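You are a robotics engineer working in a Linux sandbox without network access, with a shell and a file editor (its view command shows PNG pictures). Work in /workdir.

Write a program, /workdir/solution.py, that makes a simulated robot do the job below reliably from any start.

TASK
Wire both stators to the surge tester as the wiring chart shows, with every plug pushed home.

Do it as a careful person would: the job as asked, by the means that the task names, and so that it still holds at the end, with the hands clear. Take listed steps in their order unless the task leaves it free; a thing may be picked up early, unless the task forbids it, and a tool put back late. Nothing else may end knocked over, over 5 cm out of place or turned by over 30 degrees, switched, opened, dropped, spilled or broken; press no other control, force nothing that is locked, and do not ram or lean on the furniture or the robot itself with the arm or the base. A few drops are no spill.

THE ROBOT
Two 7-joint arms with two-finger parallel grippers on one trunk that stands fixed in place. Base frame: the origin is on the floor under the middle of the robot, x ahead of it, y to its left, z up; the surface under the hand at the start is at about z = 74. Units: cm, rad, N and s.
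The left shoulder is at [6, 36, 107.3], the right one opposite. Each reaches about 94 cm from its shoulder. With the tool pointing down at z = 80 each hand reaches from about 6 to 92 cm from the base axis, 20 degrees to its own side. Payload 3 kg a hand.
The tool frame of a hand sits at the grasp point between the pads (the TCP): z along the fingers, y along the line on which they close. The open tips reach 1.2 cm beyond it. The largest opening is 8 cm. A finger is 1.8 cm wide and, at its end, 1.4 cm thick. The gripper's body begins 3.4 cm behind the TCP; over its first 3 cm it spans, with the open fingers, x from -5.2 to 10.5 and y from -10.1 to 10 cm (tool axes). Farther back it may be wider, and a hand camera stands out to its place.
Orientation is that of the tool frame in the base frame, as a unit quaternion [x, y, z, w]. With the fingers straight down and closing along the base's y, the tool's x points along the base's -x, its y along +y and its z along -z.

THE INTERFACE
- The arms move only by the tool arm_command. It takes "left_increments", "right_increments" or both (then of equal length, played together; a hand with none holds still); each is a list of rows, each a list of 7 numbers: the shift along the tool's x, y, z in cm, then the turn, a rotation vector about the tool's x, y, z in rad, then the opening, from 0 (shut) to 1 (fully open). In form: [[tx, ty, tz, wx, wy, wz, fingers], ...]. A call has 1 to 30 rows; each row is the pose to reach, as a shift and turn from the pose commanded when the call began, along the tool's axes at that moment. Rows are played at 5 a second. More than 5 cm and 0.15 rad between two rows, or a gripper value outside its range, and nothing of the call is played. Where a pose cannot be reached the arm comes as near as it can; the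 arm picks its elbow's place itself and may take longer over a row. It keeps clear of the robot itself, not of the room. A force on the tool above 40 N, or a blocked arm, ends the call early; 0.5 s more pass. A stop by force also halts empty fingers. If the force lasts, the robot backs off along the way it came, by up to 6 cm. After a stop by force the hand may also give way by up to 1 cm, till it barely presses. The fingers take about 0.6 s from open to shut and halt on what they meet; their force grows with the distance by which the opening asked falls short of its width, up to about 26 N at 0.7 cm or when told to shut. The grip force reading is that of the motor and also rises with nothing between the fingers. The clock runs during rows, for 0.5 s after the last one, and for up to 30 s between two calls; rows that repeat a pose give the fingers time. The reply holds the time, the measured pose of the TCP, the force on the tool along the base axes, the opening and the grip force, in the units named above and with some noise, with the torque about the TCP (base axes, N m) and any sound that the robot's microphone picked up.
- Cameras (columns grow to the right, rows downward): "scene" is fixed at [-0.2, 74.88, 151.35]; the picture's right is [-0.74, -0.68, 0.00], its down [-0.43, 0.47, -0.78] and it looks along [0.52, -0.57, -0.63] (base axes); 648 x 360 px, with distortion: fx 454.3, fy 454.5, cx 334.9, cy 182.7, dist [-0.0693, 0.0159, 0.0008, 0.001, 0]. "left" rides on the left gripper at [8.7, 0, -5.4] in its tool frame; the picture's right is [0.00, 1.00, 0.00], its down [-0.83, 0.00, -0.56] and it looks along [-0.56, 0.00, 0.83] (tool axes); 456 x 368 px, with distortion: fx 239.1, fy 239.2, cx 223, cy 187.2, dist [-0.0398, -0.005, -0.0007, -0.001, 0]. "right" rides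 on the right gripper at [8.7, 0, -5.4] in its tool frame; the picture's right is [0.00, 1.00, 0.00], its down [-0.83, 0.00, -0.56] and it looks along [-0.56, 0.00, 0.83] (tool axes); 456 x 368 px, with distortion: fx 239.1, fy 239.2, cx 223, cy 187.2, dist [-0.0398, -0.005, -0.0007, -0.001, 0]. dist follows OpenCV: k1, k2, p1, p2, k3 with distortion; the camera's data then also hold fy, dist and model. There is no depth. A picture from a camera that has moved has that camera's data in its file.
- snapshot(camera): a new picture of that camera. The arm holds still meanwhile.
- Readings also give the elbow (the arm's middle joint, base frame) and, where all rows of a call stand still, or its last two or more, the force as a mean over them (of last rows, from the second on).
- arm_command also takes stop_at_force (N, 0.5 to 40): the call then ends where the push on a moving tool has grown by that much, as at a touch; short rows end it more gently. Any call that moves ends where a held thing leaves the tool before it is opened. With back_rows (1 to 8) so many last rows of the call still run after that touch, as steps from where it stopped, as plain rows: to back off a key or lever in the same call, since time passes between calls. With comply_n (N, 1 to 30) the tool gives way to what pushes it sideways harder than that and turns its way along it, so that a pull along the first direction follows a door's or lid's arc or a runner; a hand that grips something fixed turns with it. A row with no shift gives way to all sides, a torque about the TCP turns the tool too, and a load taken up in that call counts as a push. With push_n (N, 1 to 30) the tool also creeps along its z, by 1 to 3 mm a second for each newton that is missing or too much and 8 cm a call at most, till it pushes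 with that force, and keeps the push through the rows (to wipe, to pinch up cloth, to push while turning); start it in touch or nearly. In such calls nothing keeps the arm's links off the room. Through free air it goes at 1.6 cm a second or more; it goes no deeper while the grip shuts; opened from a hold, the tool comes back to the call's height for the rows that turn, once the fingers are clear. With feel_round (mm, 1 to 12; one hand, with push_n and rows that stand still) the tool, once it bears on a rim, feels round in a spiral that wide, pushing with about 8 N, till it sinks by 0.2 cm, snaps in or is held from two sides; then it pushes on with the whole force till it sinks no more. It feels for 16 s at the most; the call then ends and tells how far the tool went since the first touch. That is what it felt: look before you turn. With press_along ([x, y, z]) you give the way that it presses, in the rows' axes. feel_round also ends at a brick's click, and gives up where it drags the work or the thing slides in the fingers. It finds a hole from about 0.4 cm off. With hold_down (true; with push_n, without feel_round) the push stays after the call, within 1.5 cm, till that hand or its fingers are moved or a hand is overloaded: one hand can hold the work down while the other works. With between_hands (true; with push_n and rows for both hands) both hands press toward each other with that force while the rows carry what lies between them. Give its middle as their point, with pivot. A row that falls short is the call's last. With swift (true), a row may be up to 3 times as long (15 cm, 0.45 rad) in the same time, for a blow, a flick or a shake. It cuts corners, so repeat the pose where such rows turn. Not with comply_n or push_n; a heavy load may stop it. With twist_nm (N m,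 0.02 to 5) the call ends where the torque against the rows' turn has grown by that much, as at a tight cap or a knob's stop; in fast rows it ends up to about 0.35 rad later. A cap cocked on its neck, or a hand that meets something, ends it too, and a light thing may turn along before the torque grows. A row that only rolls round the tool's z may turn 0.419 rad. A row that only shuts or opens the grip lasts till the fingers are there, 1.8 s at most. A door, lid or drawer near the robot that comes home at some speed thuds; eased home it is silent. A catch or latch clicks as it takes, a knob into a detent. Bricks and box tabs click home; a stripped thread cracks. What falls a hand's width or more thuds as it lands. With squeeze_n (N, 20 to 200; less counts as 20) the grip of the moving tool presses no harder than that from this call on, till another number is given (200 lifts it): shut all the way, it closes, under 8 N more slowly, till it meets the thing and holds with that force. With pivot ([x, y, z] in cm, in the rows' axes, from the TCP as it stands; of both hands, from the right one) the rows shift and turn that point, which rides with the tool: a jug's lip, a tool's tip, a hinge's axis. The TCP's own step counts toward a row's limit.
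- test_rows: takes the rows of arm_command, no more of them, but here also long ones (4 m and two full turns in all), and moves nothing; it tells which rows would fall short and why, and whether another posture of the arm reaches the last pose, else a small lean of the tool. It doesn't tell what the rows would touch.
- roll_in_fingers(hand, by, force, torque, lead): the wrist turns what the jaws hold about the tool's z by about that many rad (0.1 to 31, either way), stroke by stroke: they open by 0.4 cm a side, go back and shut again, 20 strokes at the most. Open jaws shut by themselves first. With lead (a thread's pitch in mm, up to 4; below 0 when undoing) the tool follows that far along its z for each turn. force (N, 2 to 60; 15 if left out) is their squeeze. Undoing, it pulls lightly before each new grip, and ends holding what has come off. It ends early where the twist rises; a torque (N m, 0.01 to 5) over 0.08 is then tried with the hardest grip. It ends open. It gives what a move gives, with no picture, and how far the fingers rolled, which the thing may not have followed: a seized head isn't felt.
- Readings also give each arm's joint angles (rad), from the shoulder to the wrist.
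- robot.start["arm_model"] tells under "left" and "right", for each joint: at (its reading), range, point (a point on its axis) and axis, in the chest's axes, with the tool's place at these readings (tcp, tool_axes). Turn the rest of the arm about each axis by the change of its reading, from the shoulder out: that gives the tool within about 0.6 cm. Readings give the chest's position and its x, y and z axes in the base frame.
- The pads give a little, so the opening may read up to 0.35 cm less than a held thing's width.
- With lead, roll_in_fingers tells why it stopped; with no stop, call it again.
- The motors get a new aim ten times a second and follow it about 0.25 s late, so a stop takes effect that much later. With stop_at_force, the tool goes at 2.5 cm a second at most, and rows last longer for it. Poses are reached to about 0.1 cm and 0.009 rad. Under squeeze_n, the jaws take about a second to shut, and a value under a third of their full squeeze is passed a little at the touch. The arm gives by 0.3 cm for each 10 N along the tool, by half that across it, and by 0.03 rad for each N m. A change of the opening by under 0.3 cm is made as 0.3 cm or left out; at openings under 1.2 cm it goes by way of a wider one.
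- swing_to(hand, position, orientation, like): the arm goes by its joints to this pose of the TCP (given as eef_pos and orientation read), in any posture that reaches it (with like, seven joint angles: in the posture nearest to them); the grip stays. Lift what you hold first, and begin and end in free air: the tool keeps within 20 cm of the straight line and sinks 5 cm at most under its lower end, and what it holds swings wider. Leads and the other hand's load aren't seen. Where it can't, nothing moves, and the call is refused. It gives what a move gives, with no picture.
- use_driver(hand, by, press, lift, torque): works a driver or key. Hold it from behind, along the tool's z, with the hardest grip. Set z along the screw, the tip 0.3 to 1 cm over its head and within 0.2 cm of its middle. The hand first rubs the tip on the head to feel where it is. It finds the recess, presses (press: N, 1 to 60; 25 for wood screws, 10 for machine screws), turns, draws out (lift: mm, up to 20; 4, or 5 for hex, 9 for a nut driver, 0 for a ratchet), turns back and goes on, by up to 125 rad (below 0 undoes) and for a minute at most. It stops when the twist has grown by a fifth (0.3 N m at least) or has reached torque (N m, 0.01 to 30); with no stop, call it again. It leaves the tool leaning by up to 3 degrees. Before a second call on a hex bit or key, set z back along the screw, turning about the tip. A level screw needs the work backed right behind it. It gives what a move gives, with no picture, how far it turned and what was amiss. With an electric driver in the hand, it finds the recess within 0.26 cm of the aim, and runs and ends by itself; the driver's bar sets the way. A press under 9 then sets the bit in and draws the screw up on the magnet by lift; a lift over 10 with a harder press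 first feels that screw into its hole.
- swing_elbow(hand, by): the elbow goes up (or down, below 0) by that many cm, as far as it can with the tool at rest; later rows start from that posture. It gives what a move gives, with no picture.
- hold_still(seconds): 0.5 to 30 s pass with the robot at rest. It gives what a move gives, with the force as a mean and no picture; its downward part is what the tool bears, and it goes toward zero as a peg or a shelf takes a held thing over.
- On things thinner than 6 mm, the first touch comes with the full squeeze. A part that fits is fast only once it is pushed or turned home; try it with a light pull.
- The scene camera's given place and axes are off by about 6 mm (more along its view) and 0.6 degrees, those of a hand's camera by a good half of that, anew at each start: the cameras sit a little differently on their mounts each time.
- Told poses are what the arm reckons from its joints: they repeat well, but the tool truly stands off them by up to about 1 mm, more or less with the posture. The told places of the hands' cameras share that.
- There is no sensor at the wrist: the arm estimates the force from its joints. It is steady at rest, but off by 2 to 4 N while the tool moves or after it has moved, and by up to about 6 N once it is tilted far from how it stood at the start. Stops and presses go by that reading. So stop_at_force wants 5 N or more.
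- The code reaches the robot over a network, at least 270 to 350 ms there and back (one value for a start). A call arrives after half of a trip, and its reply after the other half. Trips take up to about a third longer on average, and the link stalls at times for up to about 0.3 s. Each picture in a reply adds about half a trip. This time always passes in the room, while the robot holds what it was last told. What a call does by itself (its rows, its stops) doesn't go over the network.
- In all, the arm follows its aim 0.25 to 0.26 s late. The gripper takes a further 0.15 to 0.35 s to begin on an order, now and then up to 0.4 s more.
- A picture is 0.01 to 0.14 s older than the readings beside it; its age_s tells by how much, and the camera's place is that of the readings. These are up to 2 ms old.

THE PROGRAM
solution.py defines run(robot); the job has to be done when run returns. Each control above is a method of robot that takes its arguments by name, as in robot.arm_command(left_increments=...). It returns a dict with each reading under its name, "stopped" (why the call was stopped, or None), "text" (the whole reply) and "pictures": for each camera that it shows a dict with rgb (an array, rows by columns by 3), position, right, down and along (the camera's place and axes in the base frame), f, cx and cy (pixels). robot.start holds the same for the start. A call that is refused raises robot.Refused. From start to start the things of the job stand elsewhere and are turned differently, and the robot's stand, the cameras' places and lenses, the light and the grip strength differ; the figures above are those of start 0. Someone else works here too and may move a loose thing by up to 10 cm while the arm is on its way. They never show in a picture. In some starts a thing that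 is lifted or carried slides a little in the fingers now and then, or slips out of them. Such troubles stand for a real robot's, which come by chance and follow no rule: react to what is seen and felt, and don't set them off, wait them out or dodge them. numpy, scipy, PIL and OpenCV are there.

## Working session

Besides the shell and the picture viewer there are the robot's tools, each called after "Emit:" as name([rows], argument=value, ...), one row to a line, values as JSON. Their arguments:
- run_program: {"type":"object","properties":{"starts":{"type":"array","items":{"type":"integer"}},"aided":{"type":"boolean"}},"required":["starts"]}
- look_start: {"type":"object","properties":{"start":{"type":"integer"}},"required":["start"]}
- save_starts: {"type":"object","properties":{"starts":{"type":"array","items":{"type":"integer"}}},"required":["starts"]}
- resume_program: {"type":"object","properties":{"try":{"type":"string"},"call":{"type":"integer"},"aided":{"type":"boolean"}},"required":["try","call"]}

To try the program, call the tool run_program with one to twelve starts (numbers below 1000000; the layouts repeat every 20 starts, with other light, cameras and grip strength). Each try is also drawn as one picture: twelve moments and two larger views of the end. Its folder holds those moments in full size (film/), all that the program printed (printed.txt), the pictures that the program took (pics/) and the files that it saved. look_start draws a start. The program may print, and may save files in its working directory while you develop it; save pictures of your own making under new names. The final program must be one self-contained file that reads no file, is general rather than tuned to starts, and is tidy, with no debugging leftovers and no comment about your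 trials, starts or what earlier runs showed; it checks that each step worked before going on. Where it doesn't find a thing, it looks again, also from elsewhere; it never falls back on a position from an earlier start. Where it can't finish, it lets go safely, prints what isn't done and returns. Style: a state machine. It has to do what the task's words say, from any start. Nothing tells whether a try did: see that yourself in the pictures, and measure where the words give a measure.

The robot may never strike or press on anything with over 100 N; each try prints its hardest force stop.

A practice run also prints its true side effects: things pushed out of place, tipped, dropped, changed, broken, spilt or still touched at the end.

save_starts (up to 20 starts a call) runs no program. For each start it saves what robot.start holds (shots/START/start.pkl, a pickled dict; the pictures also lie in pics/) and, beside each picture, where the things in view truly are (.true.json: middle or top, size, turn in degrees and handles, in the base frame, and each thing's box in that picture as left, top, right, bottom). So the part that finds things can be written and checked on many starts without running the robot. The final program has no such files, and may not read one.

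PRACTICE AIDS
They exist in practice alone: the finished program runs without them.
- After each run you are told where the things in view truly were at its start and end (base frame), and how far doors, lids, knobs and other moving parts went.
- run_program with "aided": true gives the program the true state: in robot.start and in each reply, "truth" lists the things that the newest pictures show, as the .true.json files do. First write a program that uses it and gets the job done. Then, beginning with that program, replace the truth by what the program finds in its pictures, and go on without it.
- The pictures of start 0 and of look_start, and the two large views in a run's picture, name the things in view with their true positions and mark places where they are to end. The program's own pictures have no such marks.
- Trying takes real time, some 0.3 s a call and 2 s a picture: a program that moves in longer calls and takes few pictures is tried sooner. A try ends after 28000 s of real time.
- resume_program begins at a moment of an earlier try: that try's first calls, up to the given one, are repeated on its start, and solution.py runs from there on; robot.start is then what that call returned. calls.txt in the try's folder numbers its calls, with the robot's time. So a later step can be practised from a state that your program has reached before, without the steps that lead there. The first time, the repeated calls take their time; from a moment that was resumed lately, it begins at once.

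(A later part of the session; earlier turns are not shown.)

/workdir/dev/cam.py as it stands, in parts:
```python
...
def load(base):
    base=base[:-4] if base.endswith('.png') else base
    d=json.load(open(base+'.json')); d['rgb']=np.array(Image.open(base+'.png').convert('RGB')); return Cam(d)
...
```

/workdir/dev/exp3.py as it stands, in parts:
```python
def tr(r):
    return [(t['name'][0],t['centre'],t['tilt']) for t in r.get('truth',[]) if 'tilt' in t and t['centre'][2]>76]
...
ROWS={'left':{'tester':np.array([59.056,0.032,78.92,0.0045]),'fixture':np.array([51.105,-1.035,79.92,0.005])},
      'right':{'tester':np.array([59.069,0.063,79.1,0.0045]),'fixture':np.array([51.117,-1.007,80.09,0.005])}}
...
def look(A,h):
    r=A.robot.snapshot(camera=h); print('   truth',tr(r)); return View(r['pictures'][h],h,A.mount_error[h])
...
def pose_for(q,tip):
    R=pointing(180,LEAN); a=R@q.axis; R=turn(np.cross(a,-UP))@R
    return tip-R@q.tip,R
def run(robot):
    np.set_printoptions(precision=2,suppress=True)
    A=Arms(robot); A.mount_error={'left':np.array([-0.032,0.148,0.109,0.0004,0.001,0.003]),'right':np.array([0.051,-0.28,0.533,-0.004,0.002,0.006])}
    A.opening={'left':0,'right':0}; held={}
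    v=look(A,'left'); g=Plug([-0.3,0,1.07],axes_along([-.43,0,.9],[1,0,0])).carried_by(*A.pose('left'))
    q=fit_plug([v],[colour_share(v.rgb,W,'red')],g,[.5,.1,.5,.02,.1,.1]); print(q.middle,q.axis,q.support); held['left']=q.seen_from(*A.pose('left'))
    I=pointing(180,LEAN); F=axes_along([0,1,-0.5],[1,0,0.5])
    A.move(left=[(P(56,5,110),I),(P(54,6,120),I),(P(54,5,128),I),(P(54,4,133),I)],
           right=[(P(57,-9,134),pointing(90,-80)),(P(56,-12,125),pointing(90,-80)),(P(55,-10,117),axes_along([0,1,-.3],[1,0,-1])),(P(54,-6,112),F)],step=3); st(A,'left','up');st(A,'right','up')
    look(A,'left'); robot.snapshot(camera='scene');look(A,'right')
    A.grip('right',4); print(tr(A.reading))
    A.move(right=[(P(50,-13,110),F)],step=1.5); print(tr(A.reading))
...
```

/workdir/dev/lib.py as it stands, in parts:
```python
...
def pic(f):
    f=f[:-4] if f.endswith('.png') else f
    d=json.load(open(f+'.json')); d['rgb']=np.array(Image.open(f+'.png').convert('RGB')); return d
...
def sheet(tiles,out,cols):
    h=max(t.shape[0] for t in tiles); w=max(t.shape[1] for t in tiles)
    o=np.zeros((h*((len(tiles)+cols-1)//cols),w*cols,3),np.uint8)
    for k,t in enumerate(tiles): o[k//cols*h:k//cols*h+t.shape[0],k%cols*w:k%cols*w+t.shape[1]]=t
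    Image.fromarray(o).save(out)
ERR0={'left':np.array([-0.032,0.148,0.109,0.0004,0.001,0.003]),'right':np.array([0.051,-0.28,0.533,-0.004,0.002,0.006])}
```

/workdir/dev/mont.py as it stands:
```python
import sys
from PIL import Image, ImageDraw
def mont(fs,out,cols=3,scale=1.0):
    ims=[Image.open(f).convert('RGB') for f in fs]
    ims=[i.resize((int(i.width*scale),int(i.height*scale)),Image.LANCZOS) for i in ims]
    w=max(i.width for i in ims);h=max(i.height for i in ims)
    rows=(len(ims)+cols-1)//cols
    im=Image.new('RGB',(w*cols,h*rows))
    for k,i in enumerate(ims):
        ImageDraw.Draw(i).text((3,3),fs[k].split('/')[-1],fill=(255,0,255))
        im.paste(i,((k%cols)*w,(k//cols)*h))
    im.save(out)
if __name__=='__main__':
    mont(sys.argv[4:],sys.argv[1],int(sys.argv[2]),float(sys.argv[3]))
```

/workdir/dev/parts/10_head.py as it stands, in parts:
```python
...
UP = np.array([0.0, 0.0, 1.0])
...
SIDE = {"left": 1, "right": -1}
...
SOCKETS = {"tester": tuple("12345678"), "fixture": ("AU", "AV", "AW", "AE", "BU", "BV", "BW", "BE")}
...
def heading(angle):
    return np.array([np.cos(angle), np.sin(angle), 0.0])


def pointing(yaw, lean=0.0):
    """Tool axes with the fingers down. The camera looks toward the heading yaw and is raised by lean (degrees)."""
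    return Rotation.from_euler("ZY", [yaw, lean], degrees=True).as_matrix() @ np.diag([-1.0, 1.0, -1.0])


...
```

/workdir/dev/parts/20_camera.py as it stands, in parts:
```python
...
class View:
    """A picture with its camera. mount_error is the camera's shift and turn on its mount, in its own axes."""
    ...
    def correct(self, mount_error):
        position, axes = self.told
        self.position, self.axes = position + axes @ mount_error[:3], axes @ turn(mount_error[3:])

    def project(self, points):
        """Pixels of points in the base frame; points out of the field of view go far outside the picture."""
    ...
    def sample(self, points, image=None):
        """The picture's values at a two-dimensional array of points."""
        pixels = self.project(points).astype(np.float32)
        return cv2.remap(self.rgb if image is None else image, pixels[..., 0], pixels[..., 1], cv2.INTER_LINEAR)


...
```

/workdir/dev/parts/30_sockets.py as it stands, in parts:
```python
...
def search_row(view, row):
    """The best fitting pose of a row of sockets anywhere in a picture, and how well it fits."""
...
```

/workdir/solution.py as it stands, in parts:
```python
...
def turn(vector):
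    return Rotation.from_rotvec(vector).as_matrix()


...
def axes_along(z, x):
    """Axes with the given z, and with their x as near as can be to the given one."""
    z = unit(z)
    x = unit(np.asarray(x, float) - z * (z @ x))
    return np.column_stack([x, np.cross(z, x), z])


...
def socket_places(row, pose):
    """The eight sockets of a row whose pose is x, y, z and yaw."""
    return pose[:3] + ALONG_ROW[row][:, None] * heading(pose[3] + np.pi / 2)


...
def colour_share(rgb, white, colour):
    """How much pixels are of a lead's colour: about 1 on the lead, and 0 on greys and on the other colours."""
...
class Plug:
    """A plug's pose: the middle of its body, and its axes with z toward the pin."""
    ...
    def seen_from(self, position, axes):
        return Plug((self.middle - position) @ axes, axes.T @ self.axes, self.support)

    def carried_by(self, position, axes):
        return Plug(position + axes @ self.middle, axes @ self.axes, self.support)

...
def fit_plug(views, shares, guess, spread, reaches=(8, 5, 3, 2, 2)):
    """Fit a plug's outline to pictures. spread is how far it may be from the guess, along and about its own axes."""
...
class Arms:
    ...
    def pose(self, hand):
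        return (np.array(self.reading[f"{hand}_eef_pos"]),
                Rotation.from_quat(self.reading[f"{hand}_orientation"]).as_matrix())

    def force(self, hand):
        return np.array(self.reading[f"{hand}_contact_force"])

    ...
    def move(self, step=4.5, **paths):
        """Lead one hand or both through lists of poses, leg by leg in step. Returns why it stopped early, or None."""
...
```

View /tmp/m.png

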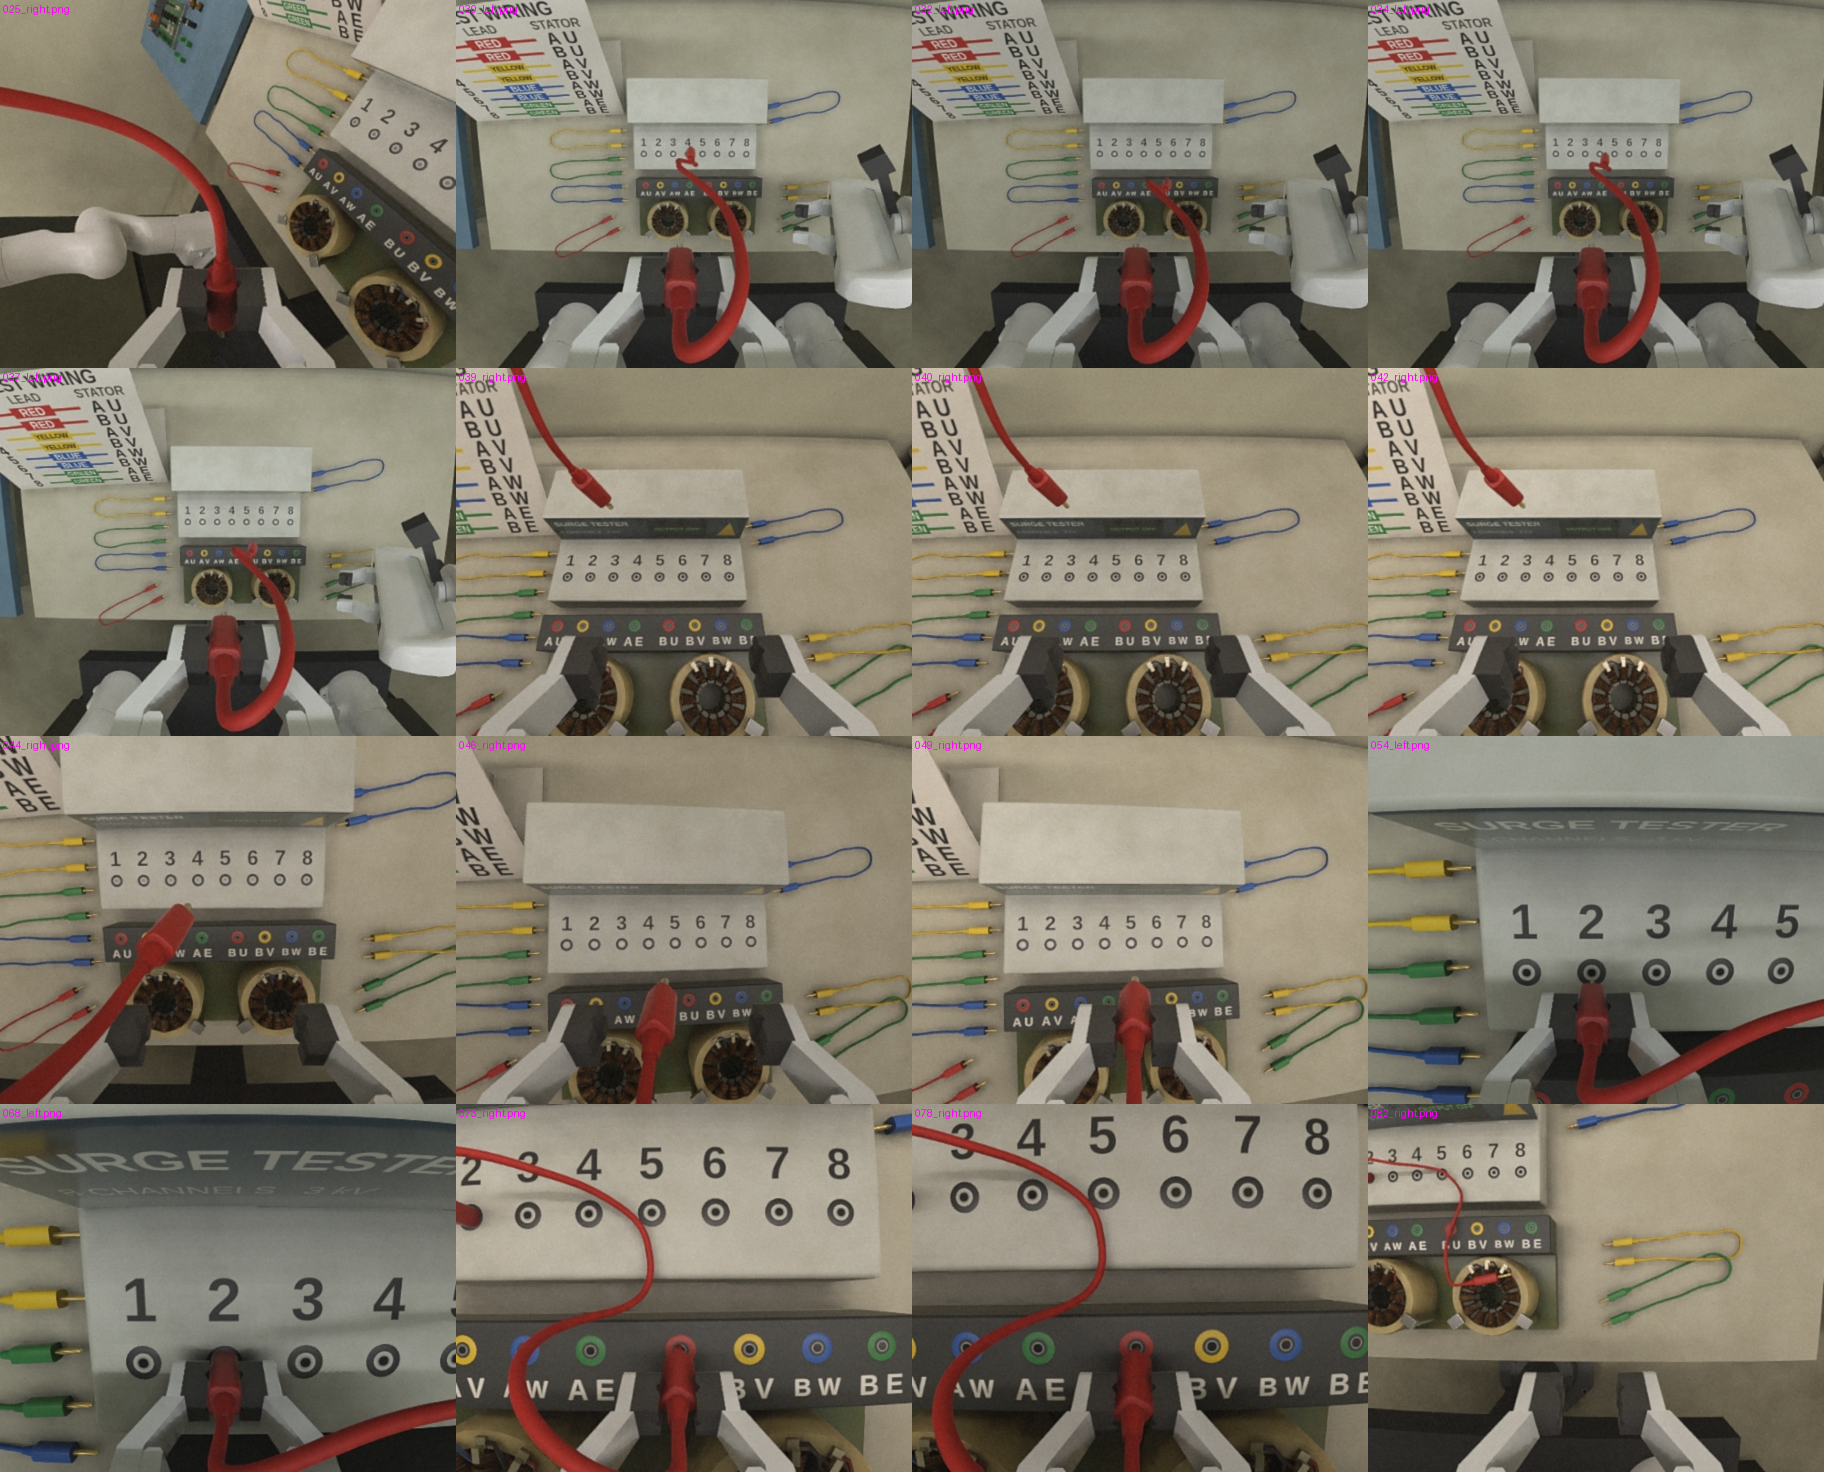

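```bash
cd /workdir; python3 - <<'E'
s=open('dev/exp3.py').read()
a=s.index("    A.opening={'left':0")
s=s[:a]+'''    A.opening={'left':0,'right':0}; h='left'
    S=socket_places('tester',ROWS['left']['tester'])[1]
    q=Plug([-0.2,0,0.85],axes_along([-.43,0,.9],[1,0,0]))
    def meas(q):
        v=A.look(h); q=fit_plug([v],[colour_share(v.rgb,W,'red')],q.carried_by(*A.pose(h)),[.3,.1,.3,.02,.1,.1]).seen_from(*A.pose(h)); print('in hand',q.middle,q.axis,round(q.support,2)); return q
    q=meas(q)
    for dx,dy,tx,ty,depth in ((0,.15,0,0,.6),(0,.25,0,0,.6),(0,.35,0,0,.45),(.2,0,0,0,.6),(-.2,0,0,0,.6),(.3,0,0,0,.45),(0,0,4,0,2.3),(0,0,0,4,2.3),(0,0,0,-7,2.3)):
        Q=turn(np.radians([tx,ty,0]))
        def at(d):
            p,R=pose_for(q,np.zeros(3)); return S+[dx,dy,0]+Q@(p+[0,0,d]),Q@R
        A.move(left=[at(0.5)],step=1)
        for d in ([depth] if depth<1 else [.6,1.5,depth]):
            A.move(left=[at(-d)],step=.3)
            print((dx,dy,tx,ty),d,q.carried_by(*A.pose(h)).tip-S,A.force(h),tr(A.reading)[0],'snap' in A.reading['text'],A.reading['stopped'])
        if depth>1:
            for d in (-1.5,-1.1,-.5):
                A.move(left=[at(d)],step=.3); print('   pull',d,q.carried_by(*A.pose(h)).tip-S,A.force(h),tr(A.reading)[0],A.reading['text'].split('chest axes')[1][67:])
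        A.move(left=[at(0.8)],step=.5)
        q=meas(q)
'''
open('dev/exp4.py','w').write(s)
E
cat dev/parts/*.py dev/exp4.py > solution.py
```

```text
(no output)
```

Emit:
resume_program(try="009_start0", call=42, aided=true)

```text
start 0: the program ran to its end; ended at 130 s after 52 calls; force stops 1, the hardest at 40 N; side effects: surge plug1a is still touched; surge plug1b is still touched; picture: runs/010_start0/film.png
truly, at the start (base frame, cm): red test lead middle [33.2, 33.9, 74.3]; red plug middle [36.8, 22.9, 74.6], turned 128.0 degrees; red plug middle [40.3, 24.7, 74.6], turned 133.0 degrees; red test lead middle [56.0, -35.0, 74.3]; red plug middle [54.0, -23.6, 74.6], turned 92.0 degrees; red plug middle [58.1, -23.6, 74.6], turned 93.0 degrees; yellow test lead middle [49.2, -39.1, 74.3]; yellow plug middle [46.7, -27.8, 74.6], turned 154.0 degrees; yellow plug middle [49.7, -27.5, 74.6], turned 97.0 degrees; yellow test lead middle [63.1, 32.5, 74.3]; yellow plug middle [61.3, 21.0, 74.6], turned 96.0 degrees; yellow plug middle [65.3, 21.1, 74.6], turned 88.0 degrees; blue test lead middle [72.8, -32.7, 74.3]; blue plug middle [68.2, -22.0, 74.6], turned 97.0 degrees; blue plug middle [72.1, -21.1, 74.6], turned 108.0 degrees; blue test lead middle [47.6, 33.0, 74.3]
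truly, at the end (base frame, cm): red test lead middle [33.2, 33.9, 74.3]; red plug middle [36.8, 22.9, 74.6], turned 128.0 degrees; red plug middle [40.3, 24.7, 74.6], turned 133.0 degrees; red test lead middle [59.0, -3.1, 89.3]; red plug middle [58.5, 9.6, 82.8], turned 90.0 degrees; red plug middle [56.6, -14.4, 90.7], turned -40.0 degrees; yellow test lead middle [49.2, -39.1, 74.3]; yellow plug middle [46.7, -27.8, 74.6], turned 154.0 degrees; yellow plug middle [49.7, -27.5, 74.6], turned 97.0 degrees; yellow test lead middle [63.1, 32.5, 74.3]; yellow plug middle [61.3, 21.0, 74.6], turned 96.0 degrees; yellow plug middle [65.3, 21.1, 74.6], turned 88.0 degrees; blue test lead middle [72.8, -32.7, 74.3]; blue plug middle [68.2, -22.0, 74.6], turned 97.0 degrees; blue plug middle [72.1, -21.1, 74.6], turned 108.0 degrees; blue test lead middle [47.6, 33.0, 74.3]
6] ('r', [59.0, 9.9, 81.9], 1) False None
in hand [0.02 0.01 0.82] [-0.44  0.01  0.9 ] 0.7
(0.2, 0, 0, 0) 0.6 [ 0.13 -0.07 -0.51] [-3.4 -1.4  3.2] ('r', [59.1, 9.5, 81.3], 1) False None
in hand [0.06 0.03 0.84] [-0.43  0.01  0.9 ] 0.72
(-0.2, 0, 0, 0) 0.6 [-0.19 -0.06  0.02] [-3.8  2.  16.6] ('r', [58.7, 9.5, 81.9], 1) False None
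in hand [ 0.03 -0.01  0.79] [-0.44  0.01  0.9 ] 0.69
(0.3, 0, 0, 0) 0.45 [0.32 0.01 0.04] [-4.1  2.5 11.4] ('r', [59.3, 9.5, 81.9], 1) False None
in hand [0.05 0.03 0.81] [-0.43  0.01  0.9 ] 0.64
(0, 0, 4, 0) 0.6 [ 0.08 -0.03 -0.08] [ 1.  -0.6  9.8] ('r', [59.0, 9.3, 81.8], 5) False None
(0, 0, 4, 0) 1.5 [ 0.11  0.02 -1.05] [ 2.8 -1.1 19.8] ('r', [59.0, 9.4, 80.8], 3) False None
(0, 0, 4, 0) 2.3 [-0.01  0.08 -1.74] [-1.2  1.7 30.4] ('r', [59.1, 9.4, 80.7], 3) False None
   pull -1.5 [ 0.    0.08 -1.74] [-1.7 -0.4 25.5] ('r', [59.1, 9.4, 80.7], 3) 
   pull -1.1 [-0.04  0.09 -1.75] [ 1.7 -3.6 12.5] ('r', [59.1, 9.4, 80.7], 3) 
   pull -0.5 [-0.18  0.07 -0.98] [ 0.8 -4.2  0.3] ('r', [59.0, 9.3, 81.5], 4) 
in hand [0.57 0.02 0.23] [-0.42  0.02  0.91] 0.73
(0, 0, 0, 4) 0.6 [ 0.1  -0.05 -0.46] [0.2 1.  6.1] ('r', [59.2, 9.5, 81.3], 3) False None
(0, 0, 0, 4) 1.5 [ 0.06 -0.04 -1.02] [ 1.5  0.2 13.3] ('r', [59.1, 9.5, 80.7], 2) False None
(0, 0, 0, 4) 2.3 [-0.   -0.07 -1.64] [ 3.2 -1.6 25. ] ('r', [59.1, 9.5, 80.1], 0) True None
   pull -1.5 [-0.06 -0.05 -1.66] [ 5.6 -2.7 23.9] ('r', [59.1, 9.5, 80.1], 0) 
   pull -1.1 [-0.1  -0.05 -1.66] [ 7.6 -6.6 10. ] ('r', [59.0, 9.5, 80.1], 0) 
   pull -0.5 [-0.23 -0.01 -1.45] [  9.8  -8.  -11.5] ('r', [59.0, 9.5, 80.3], 2) 
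in hand [ 0.68 -0.01  0.14] [-0.35  0.01  0.94] 0.76
(0, 0, 0, -7) 0.6 [ 0.06 -0.02 -0.18] [-3.2  2.1  9.3] ('r', [58.6, 9.5, 81.5], 10) False None
(0, 0, 0, -7) 1.5 [ 0.3  -0.05 -0.67] [-2.   3.7 28.8] ('r', [58.8, 9.5, 81.1], 6) False None
(0, 0, 0, -7) 2.3 [ 0.45 -0.04 -1.53] [-1.1  0.3  1. ] ('r', [59.0, 9.5, 80.4], 2) False stopped in row 4 (left hand): the force on the tool passed its limit at 40 N (the readings are from after the stop); the commanded pose is now the measured one
   pull -1.5 [ 0.46 -0.04 -1.53] [ 6.4 -1.6 -0.9] ('r', [59.0, 9.5, 80.4], 2) so far: 1, the hardest at 40 N
   pull -1.1 [ 0.44  0.   -1.51] [ 15.7  -5.8 -14. ] ('r', [59.0, 9.5, 80.4], 2) 
stops so far: 1, the hardest at 40 N
   pull -0.5 [-0.22 -0.04 -0.7 ] [ 10.4  -6.9 -17.9] ('r', [58.7, 9.5, 80.9], 4) 
stops so far: 1, the hardest at 40 N
in hand [ 0.87 -0.04  0.49] [-0.4  -0.01  0.92] 0.58
```

```bash
cd /workdir; head -20 runs/010_start0/printed.txt
```

```text
in hand [-0.02  0.05  0.82] [-0.44  0.    0.9 ] 0.75
(0, 0.15, 0, 0) 0.6 [0.1  0.16 0.01] [-2.3  0.5 13.1] ('r', [59.1, 9.7, 81.9], 0) False None
in hand [-0.01 -0.01  0.85] [-0.43  0.01  0.9 ] 0.71
(0, 0.25, 0, 0) 0.6 [ 0.12 -0.02 -0.43] [-0.2 -5.   0.9] ('r', [59.1, 9.5, 81.5], 1) False None
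in hand [-0.    0.    0.87] [-0.45  0.02  0.9 ] 0.76
(0, 0.35, 0, 0) 0.45 [ 0.    0.37 -0.02] [-3.4  3.2  9.6] ('r', [59.0, 9.9, 81.9], 1) False None
in hand [0.02 0.01 0.82] [-0.44  0.01  0.9 ] 0.7
(0.2, 0, 0, 0) 0.6 [ 0.13 -0.07 -0.51] [-3.4 -1.4  3.2] ('r', [59.1, 9.5, 81.3], 1) False None
in hand [0.06 0.03 0.84] [-0.43  0.01  0.9 ] 0.72
(-0.2, 0, 0, 0) 0.6 [-0.19 -0.06  0.02] [-3.8  2.  16.6] ('r', [58.7, 9.5, 81.9], 1) False None
in hand [ 0.03 -0.01  0.79] [-0.44  0.01  0.9 ] 0.69
(0.3, 0, 0, 0) 0.45 [0.32 0.01 0.04] [-4.1  2.5 11.4] ('r', [59.3, 9.5, 81.9], 1) False None
in hand [0.05 0.03 0.81] [-0.43  0.01  0.9 ] 0.64
(0, 0, 4, 0) 0.6 [ 0.08 -0.03 -0.08] [ 1.  -0.6  9.8] ('r', [59.0, 9.3, 81.8], 5) False None
(0, 0, 4, 0) 1.5 [ 0.11  0.02 -1.05] [ 2.8 -1.1 19.8] ('r', [59.0, 9.4, 80.8], 3) False None
(0, 0, 4, 0) 2.3 [-0.01  0.08 -1.74] [-1.2  1.7 30.4] ('r', [59.1, 9.4, 80.7], 3) False None
   pull -1.5 [ 0.    0.08 -1.74] [-1.7 -0.4 25.5] ('r', [59.1, 9.4, 80.7], 3) 
   pull -1.1 [-0.04  0.09 -1.75] [ 1.7 -3.6 12.5] ('r', [59.1, 9.4, 80.7], 3) 
   pull -0.5 [-0.18  0.07 -0.98] [ 0.8 -4.2  0.3] ('r', [59.0, 9.3, 81.5], 4) 
in hand [0.57 0.02 0.23] [-0.42  0.02  0.91] 0.73
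```

```bash
cd /workdir; ls runs/005_start4/pics | grep png | tr '\n' ' '; tail -22 runs/005_start4/solution.py; python3 dev/mont.py /tmp/m.png 4 1.0 $(for s in 4 5 7 9; do ls runs/005_start$s/pics/*.png | grep -v 000_ | grep -v scene | head -3; done)
```

```text
000_left.png 000_right.png 000_scene.png 002_left.png 003_right.png 006_right.png             pts+=[(p+(q-p)*k/n,R@Rot.from_rotvec(w*k/n).as_matrix()) for k in range(1,n+1)]
            p,R=q,Q
        paths[h]=pts
    n=max(map(len,paths.values()))
    for h in paths: paths[h]+=[paths[h][-1]]*(n-len(paths[h]))
    for i in range(0,n,20):
        args={}
        for h,pts in paths.items():
            p,R=A.pose(h)
            args[h+'_increments']=[list(R.T@(q-p))+list(Rot.from_matrix(R.T@Q).as_rotvec())+[grips[h]] for q,Q in pts[i:i+20]]
        A.last=A.r.arm_command(**args,**kw)
        if A.last['stopped']: print('STOP',A.last['stopped']); break
    return A.last
def run(robot):
    A=Arms(robot)
    t=time.time()
    g={'left':1,'right':1}
    both(A,{'left':[([56,30,108],down(-90,25))],'right':[([58,-30,108],down(90,25))]},g)
    A.snap('left');A.snap('right')
    both(A,{'left':[([45,40,112],down(-120,25))],'right':[([52,-2,102],down(170,30))]},g)
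    A.snap('right')
    print(round(time.time()-t),round(t)%10000)
```

View /tmp/m.png

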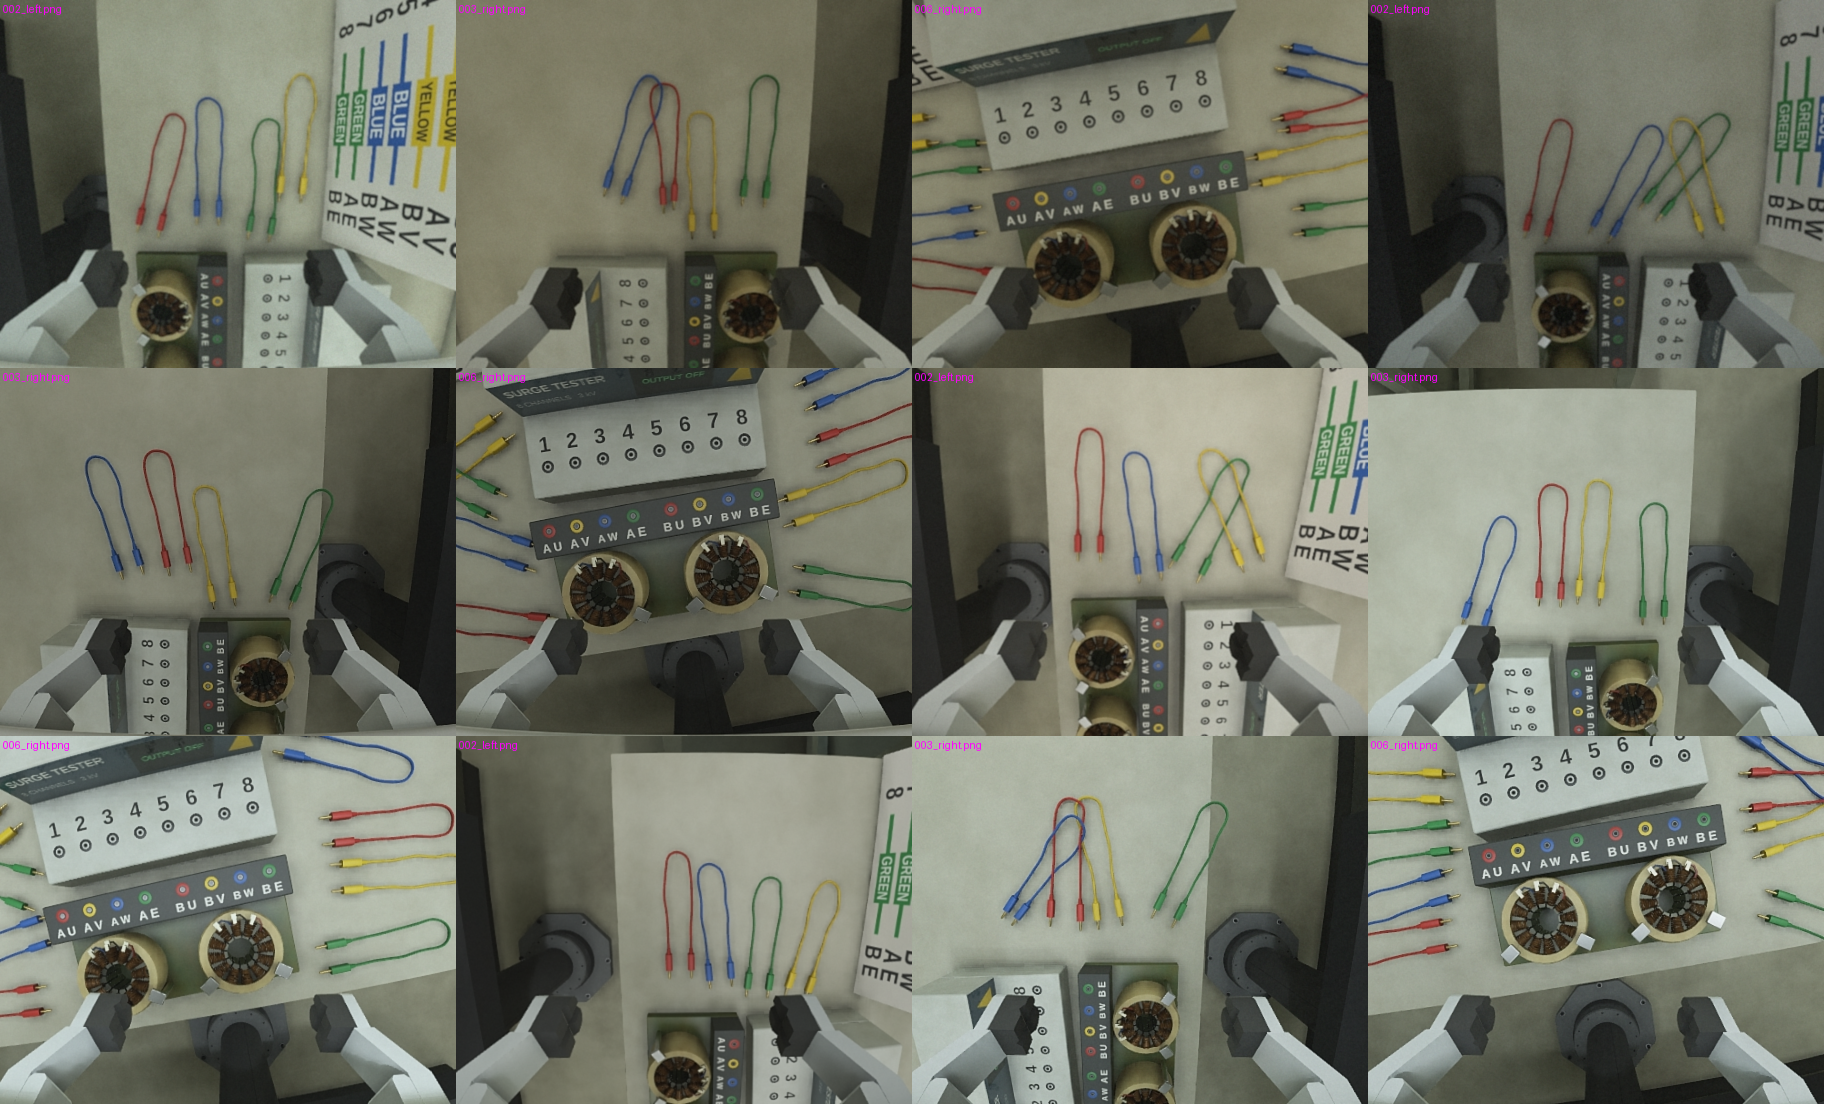

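```bash
cd /workdir; python3 - <<'E'
import sys; sys.path.insert(0,'dev')
from lib import *
a=Image.open('runs/009_start0/pics/024_scene.png').convert('RGB').crop((90,70,330,310)).resize((960,960),Image.BICUBIC)
b=Image.open('runs/009_start0/pics/030_left.png').convert('RGB').crop((0,0,200,160)).resize((800,640),Image.BICUBIC)
sheet([np.array(a),np.array(b)],'/tmp/m.png',2)
E
```

```text
(no output)
```

View /tmp/m.png

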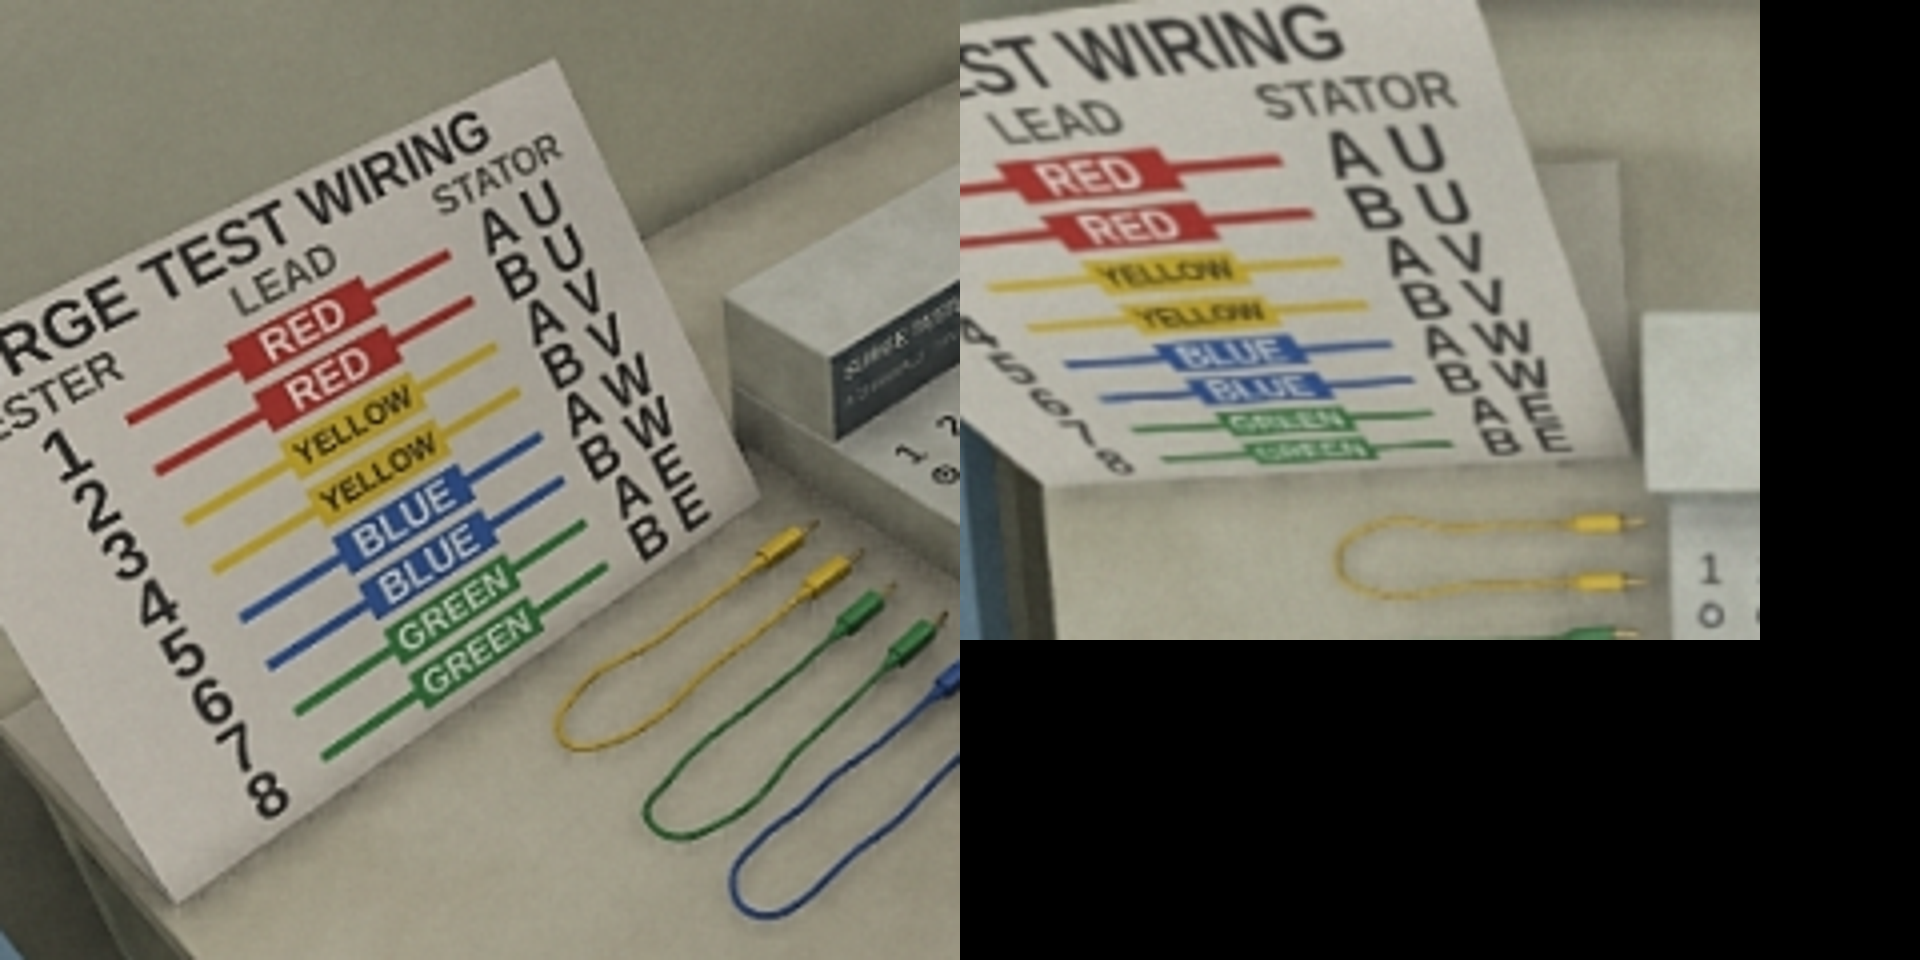

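```bash
cd /workdir; cat > /tmp/a.py <<'E'
import sys; sys.path.insert(0,'dev')
from lib import *
vs=View(pic('runs/009_start0/pics/024_scene')); vl=View(pic('runs/009_start0/pics/030_left'),'left',ERR0['left'])
S=lambda x,y:np.array([x/4+90-.5,y/4+70-.5]); L=lambda x,y:np.array([(x-960)/4-.5,y/4-.5])
sr=[(450,255),(473,300),(496,347),(519,392),(542,436),(564,480),(585,523),(607,567)]
sl=[(127,420),(156,471),(185,521),(214,570),(242,619),(269,665),(297,712),(323,757)]
lr=[(1282,160),(1312,213),(1340,261),(1367,305),(1391,344),(1413,380),(1433,413),(1452,444)]
ll=[None,None,(990,287),(1029,327),(1065,364),(1100,398),(1132,429),(1162,459)]
def f(p):
    x,y,yaw,lean,w,h,ul,ur,v0,dv=p[:10]; vs.correct(p[10:])
    right=-heading(yaw+np.pi/2); up=UP*np.cos(lean)+heading(yaw)*np.sin(lean)
    P=lambda u,v:np.array([x,y,74])+u*right+v*up
    r=[]
    for k in range(8):
        v=v0+dv*(7-k)
        r+=[vs.project(P(ur,v))-S(*sr[k]),vs.project(P(ul,v))-S(*sl[k]),vl.project(P(ur,v))-L(*lr[k])]
        if ll[k]: r.append(vl.project(P(ul,v))-L(*ll[k]))
    r+=[vs.project(P(w/2,0))-S(760,497),vs.project(P(-w/2,0))-S(177,903),vs.project(P(w/2,h))-S(555,58),vl.project(P(w/2,0))-L(1633,455),vl.project(P(-w/2,0))-L(1045,488)]
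    return np.r_[np.concatenate(r),p[10:13]/.6*.3,p[13:]/.01*.3]
s=least_squares(f,np.r_[68,40,0,.5,40,30,-10,8,2,3,np.zeros(6)]); print(s.x,np.abs(s.fun).max(),np.degrees(s.x[2:4]))
x,y,yaw,lean,w,h=s.x[:6]
right=-heading(yaw+np.pi/2); up=UP*np.cos(lean)+heading(yaw)*np.sin(lean)
u,v=np.meshgrid(np.arange(-22,22,.05),np.arange(36,-2,-.05))
g=np.array([x,y,74])+u[...,None]*right+v[...,None]*up
im=vs.sample(g).astype(np.uint8); im[::100]=(0,255,255); im[:,40::100]=(0,255,255)
Image.fromarray(im).save('/tmp/m.png')
E
python3 /tmp/a.py
```

```text
[ 69.204  40.355   0.035   0.526  42.19   30.208 -10.927   9.284   2.025   2.958  -0.377   0.544   0.457  -0.006   0.003  -0.004] 0.6443920449466418 [ 1.991 30.144]
```

View /tmp/m.png

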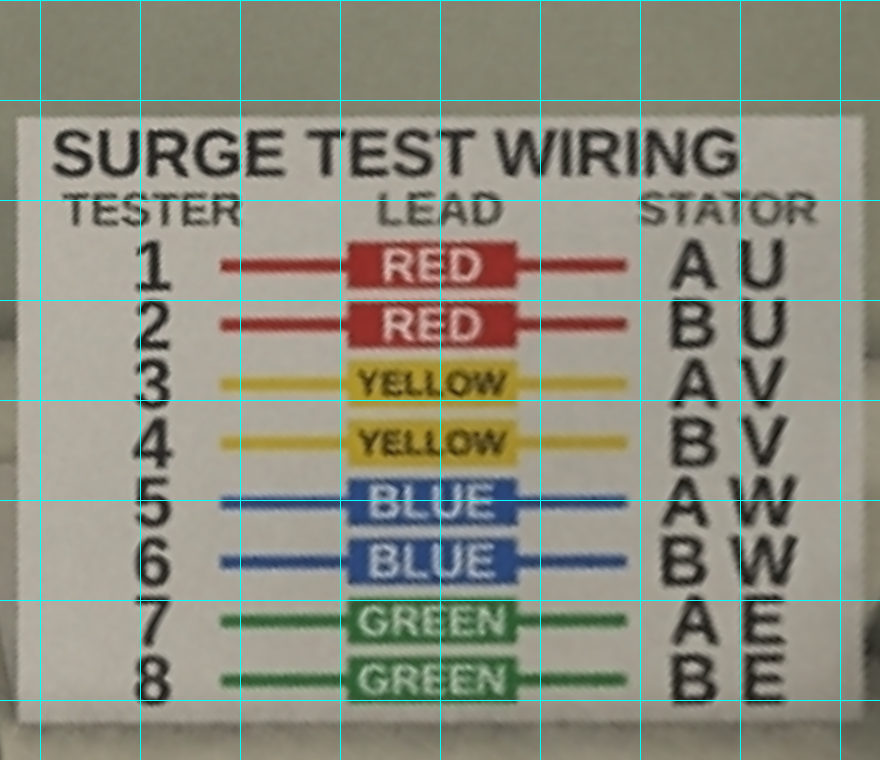

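```bash
cd /workdir; cat > /tmp/a.py <<'E'
import sys; sys.path.insert(0,'dev')
from lib import *
import pickle,glob
def reach(h,p,R):
    F=p-20.7*R[:,2]-np.array([6,36*SIDE[h],107.3]); a=F@R[:,2]; rho=np.linalg.norm(F-a*R[:,2]); return 71.9-np.hypot(rho-8.8,a)
out={}
for s in range(20):
    if s<12: vs=[View(pic(sorted(glob.glob('runs/005_start%d/pics/*right.png'%s))[-1]))]
    else:
        d=pickle.load(open('shots/%d/start.pkl'%s,'rb')); vs=[View(d['pictures'][c]) for c in ('right','left','scene')]
    r={}
    for row in SOCKETS:
        r[row]=max((search_row(v,row) for v in vs),key=lambda t:t[1])
    T,F=r['tester'][0],r['fixture'][0]; out[s]=(T,F)
    f=socket_places('fixture',F)+2.5*UP; t=socket_places('tester',T)+2.5*UP
    print(s,T[[0,1,3]].round(2),round(r['tester'][1],2),(F-T)[[0,1,3]].round(2),round(r['fixture'][1],2),'L@BE',[round(reach('left',f[7],pointing(y,26)),1) for y in (180,150)],'L@T6',round(reach('left',t[5],pointing(180,26)),1),'R@AU',[round(reach('right',f[0],pointing(y,26)),1) for y in (180,210)],'R@T3',round(reach('right',t[2],pointing(180,26)),1))
pickle.dump(out,open('dev/rows20.pkl','wb'))
E
python3 /tmp/a.py
```

```text
0 [59.01  0.25  0.  ] 0.87 [-8.18 -1.06  0.01] 0.88 L@BE [np.float64(17.6), np.float64(19.7)] L@T6 18.9 R@AU [np.float64(19.1), np.float64(21.2)] R@T3 18.6
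1 [59.12 -9.83 -0.01] 0.93 [-8.02  1.34  0.  ] 0.91 L@BE [np.float64(11.4), np.float64(13.8)] L@T6 11.8 R@AU [np.float64(24.5), np.float64(26.2)] R@T3 24.6
2 [58.86 -5.94  0.01] 0.94 [-8.33  0.74 -0.03] 0.91 L@BE [np.float64(14.5), np.float64(16.8)] L@T6 14.7 R@AU [np.float64(22.5), np.float64(24.4)] R@T3 22.7
3 [ 63.6  -15.59  -0.01] 0.94 [-8.03 -0.32 -0.05] 0.91 L@BE [np.float64(3.2), np.float64(5.7)] L@T6 4.6 R@AU [np.float64(25.7), np.float64(26.9)] R@T3 23.7
4 [64.05  0.15 -0.01] 0.91 [-8.93 -0.46  0.  ] 0.88 L@BE [np.float64(15.6), np.float64(17.6)] L@T6 15.1 R@AU [np.float64(15.9), np.float64(17.8)] R@T3 14.8
5 [68.6  -0.13 -0.05] 0.93 [-8.03  0.43  0.04] 0.9 L@BE [np.float64(12.5), np.float64(14.2)] L@T6 11.6 R@AU [np.float64(11.8), np.float64(13.6)] R@T3 11.3
6 [57.61  0.71 -0.01] 0.95 [-8.18  1.64 -0.03] 0.9 L@BE [np.float64(21.4), np.float64(23.5)] L@T6 20.3 R@AU [np.float64(17.0), np.float64(19.2)] R@T3 19.2
7 [68.42  4.39  0.03] 0.93 [-8.63 -0.02  0.  ] 0.92 L@BE [np.float64(15.5), np.float64(17.1)] L@T6 14.0 R@AU [np.float64(9.7), np.float64(11.6)] R@T3 9.0
8 [58.15  0.27 -0.04] 0.93 [-8.03  0.59  0.04] 0.92 L@BE [np.float64(19.5), np.float64(21.6)] L@T6 19.7 R@AU [np.float64(18.1), np.float64(20.3)] R@T3 19.0
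9 [73.84 -4.98  0.04] 0.93 [-8.34 -0.01 -0.05] 0.93 L@BE [np.float64(5.3), np.float64(7.1)] L@T6 4.2 R@AU [np.float64(11.9), np.float64(13.3)] R@T3 10.1
10 [53.61  0.41 -0.03] 0.91 [-8.93  0.14  0.08] 0.79 L@BE [np.float64(21.9), np.float64(24.2)] L@T6 23.0 R@AU [np.float64(21.7), np.float64(24.2)] R@T3 22.2
11 [74.22 -5.48 -0.04] 0.92 [-9.08  0.44  0.04] 0.91 L@BE [np.float64(5.4), np.float64(7.2)] L@T6 3.9 R@AU [np.float64(12.3), np.float64(13.7)] R@T3 9.6
12 [62.26 -0.35  0.03] 0.93 [-8.6   2.64  0.04] 0.68 L@BE [np.float64(17.8), np.float64(19.7)] L@T6 16.0 R@AU [np.float64(15.4), np.float64(17.6)] R@T3 16.7
13 [59.28 -4.92 -0.04] 0.91 [-8.77 -0.22  0.03] 0.71 L@BE [np.float64(14.5), np.float64(16.8)] L@T6 15.4 R@AU [np.float64(22.4), np.float64(24.3)] R@T3 21.5
14 [69.38  0.33 -0.05] 0.9 [-8.48 -0.6   0.04] 0.89 L@BE [np.float64(11.9), np.float64(13.6)] L@T6 11.3 R@AU [np.float64(12.0), np.float64(13.7)] R@T3 10.4
15 [ 69.05 -10.26   0.  ] 0.92 [-8.78  0.    0.  ] 0.91 L@BE [np.float64(4.6), np.float64(6.7)] L@T6 4.6 R@AU [np.float64(19.3), np.float64(20.6)] R@T3 16.6
16 [ 64.06 -10.78   0.03] 0.89 [-8.18  0.3  -0.07] 0.87 L@BE [np.float64(7.4), np.float64(9.7)] L@T6 7.7 R@AU [np.float64(22.3), np.float64(23.8)] R@T3 21.2
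17 [ 68.62 -11.48   0.03] 0.89 [-8.18  1.05 -0.03] 0.89 L@BE [np.float64(4.4), np.float64(6.5)] L@T6 4.0 R@AU [np.float64(19.3), np.float64(20.6)] R@T3 17.7
18 [58.71 -5.35 -0.04] 0.82 [-8.33  0.75  0.03] 0.85 L@BE [np.float64(15.0), np.float64(17.3)] L@T6 15.5 R@AU [np.float64(22.1), np.float64(24.0)] R@T3 22.2
19 [63.66 -6.28 -0.01] 0.94 [-7.58 -0.6   0.01] 0.92 L@BE [np.float64(9.8), np.float64(12.0)] L@T6 11.2 R@AU [np.float64(20.1), np.float64(21.7)] R@T3 19.0
```

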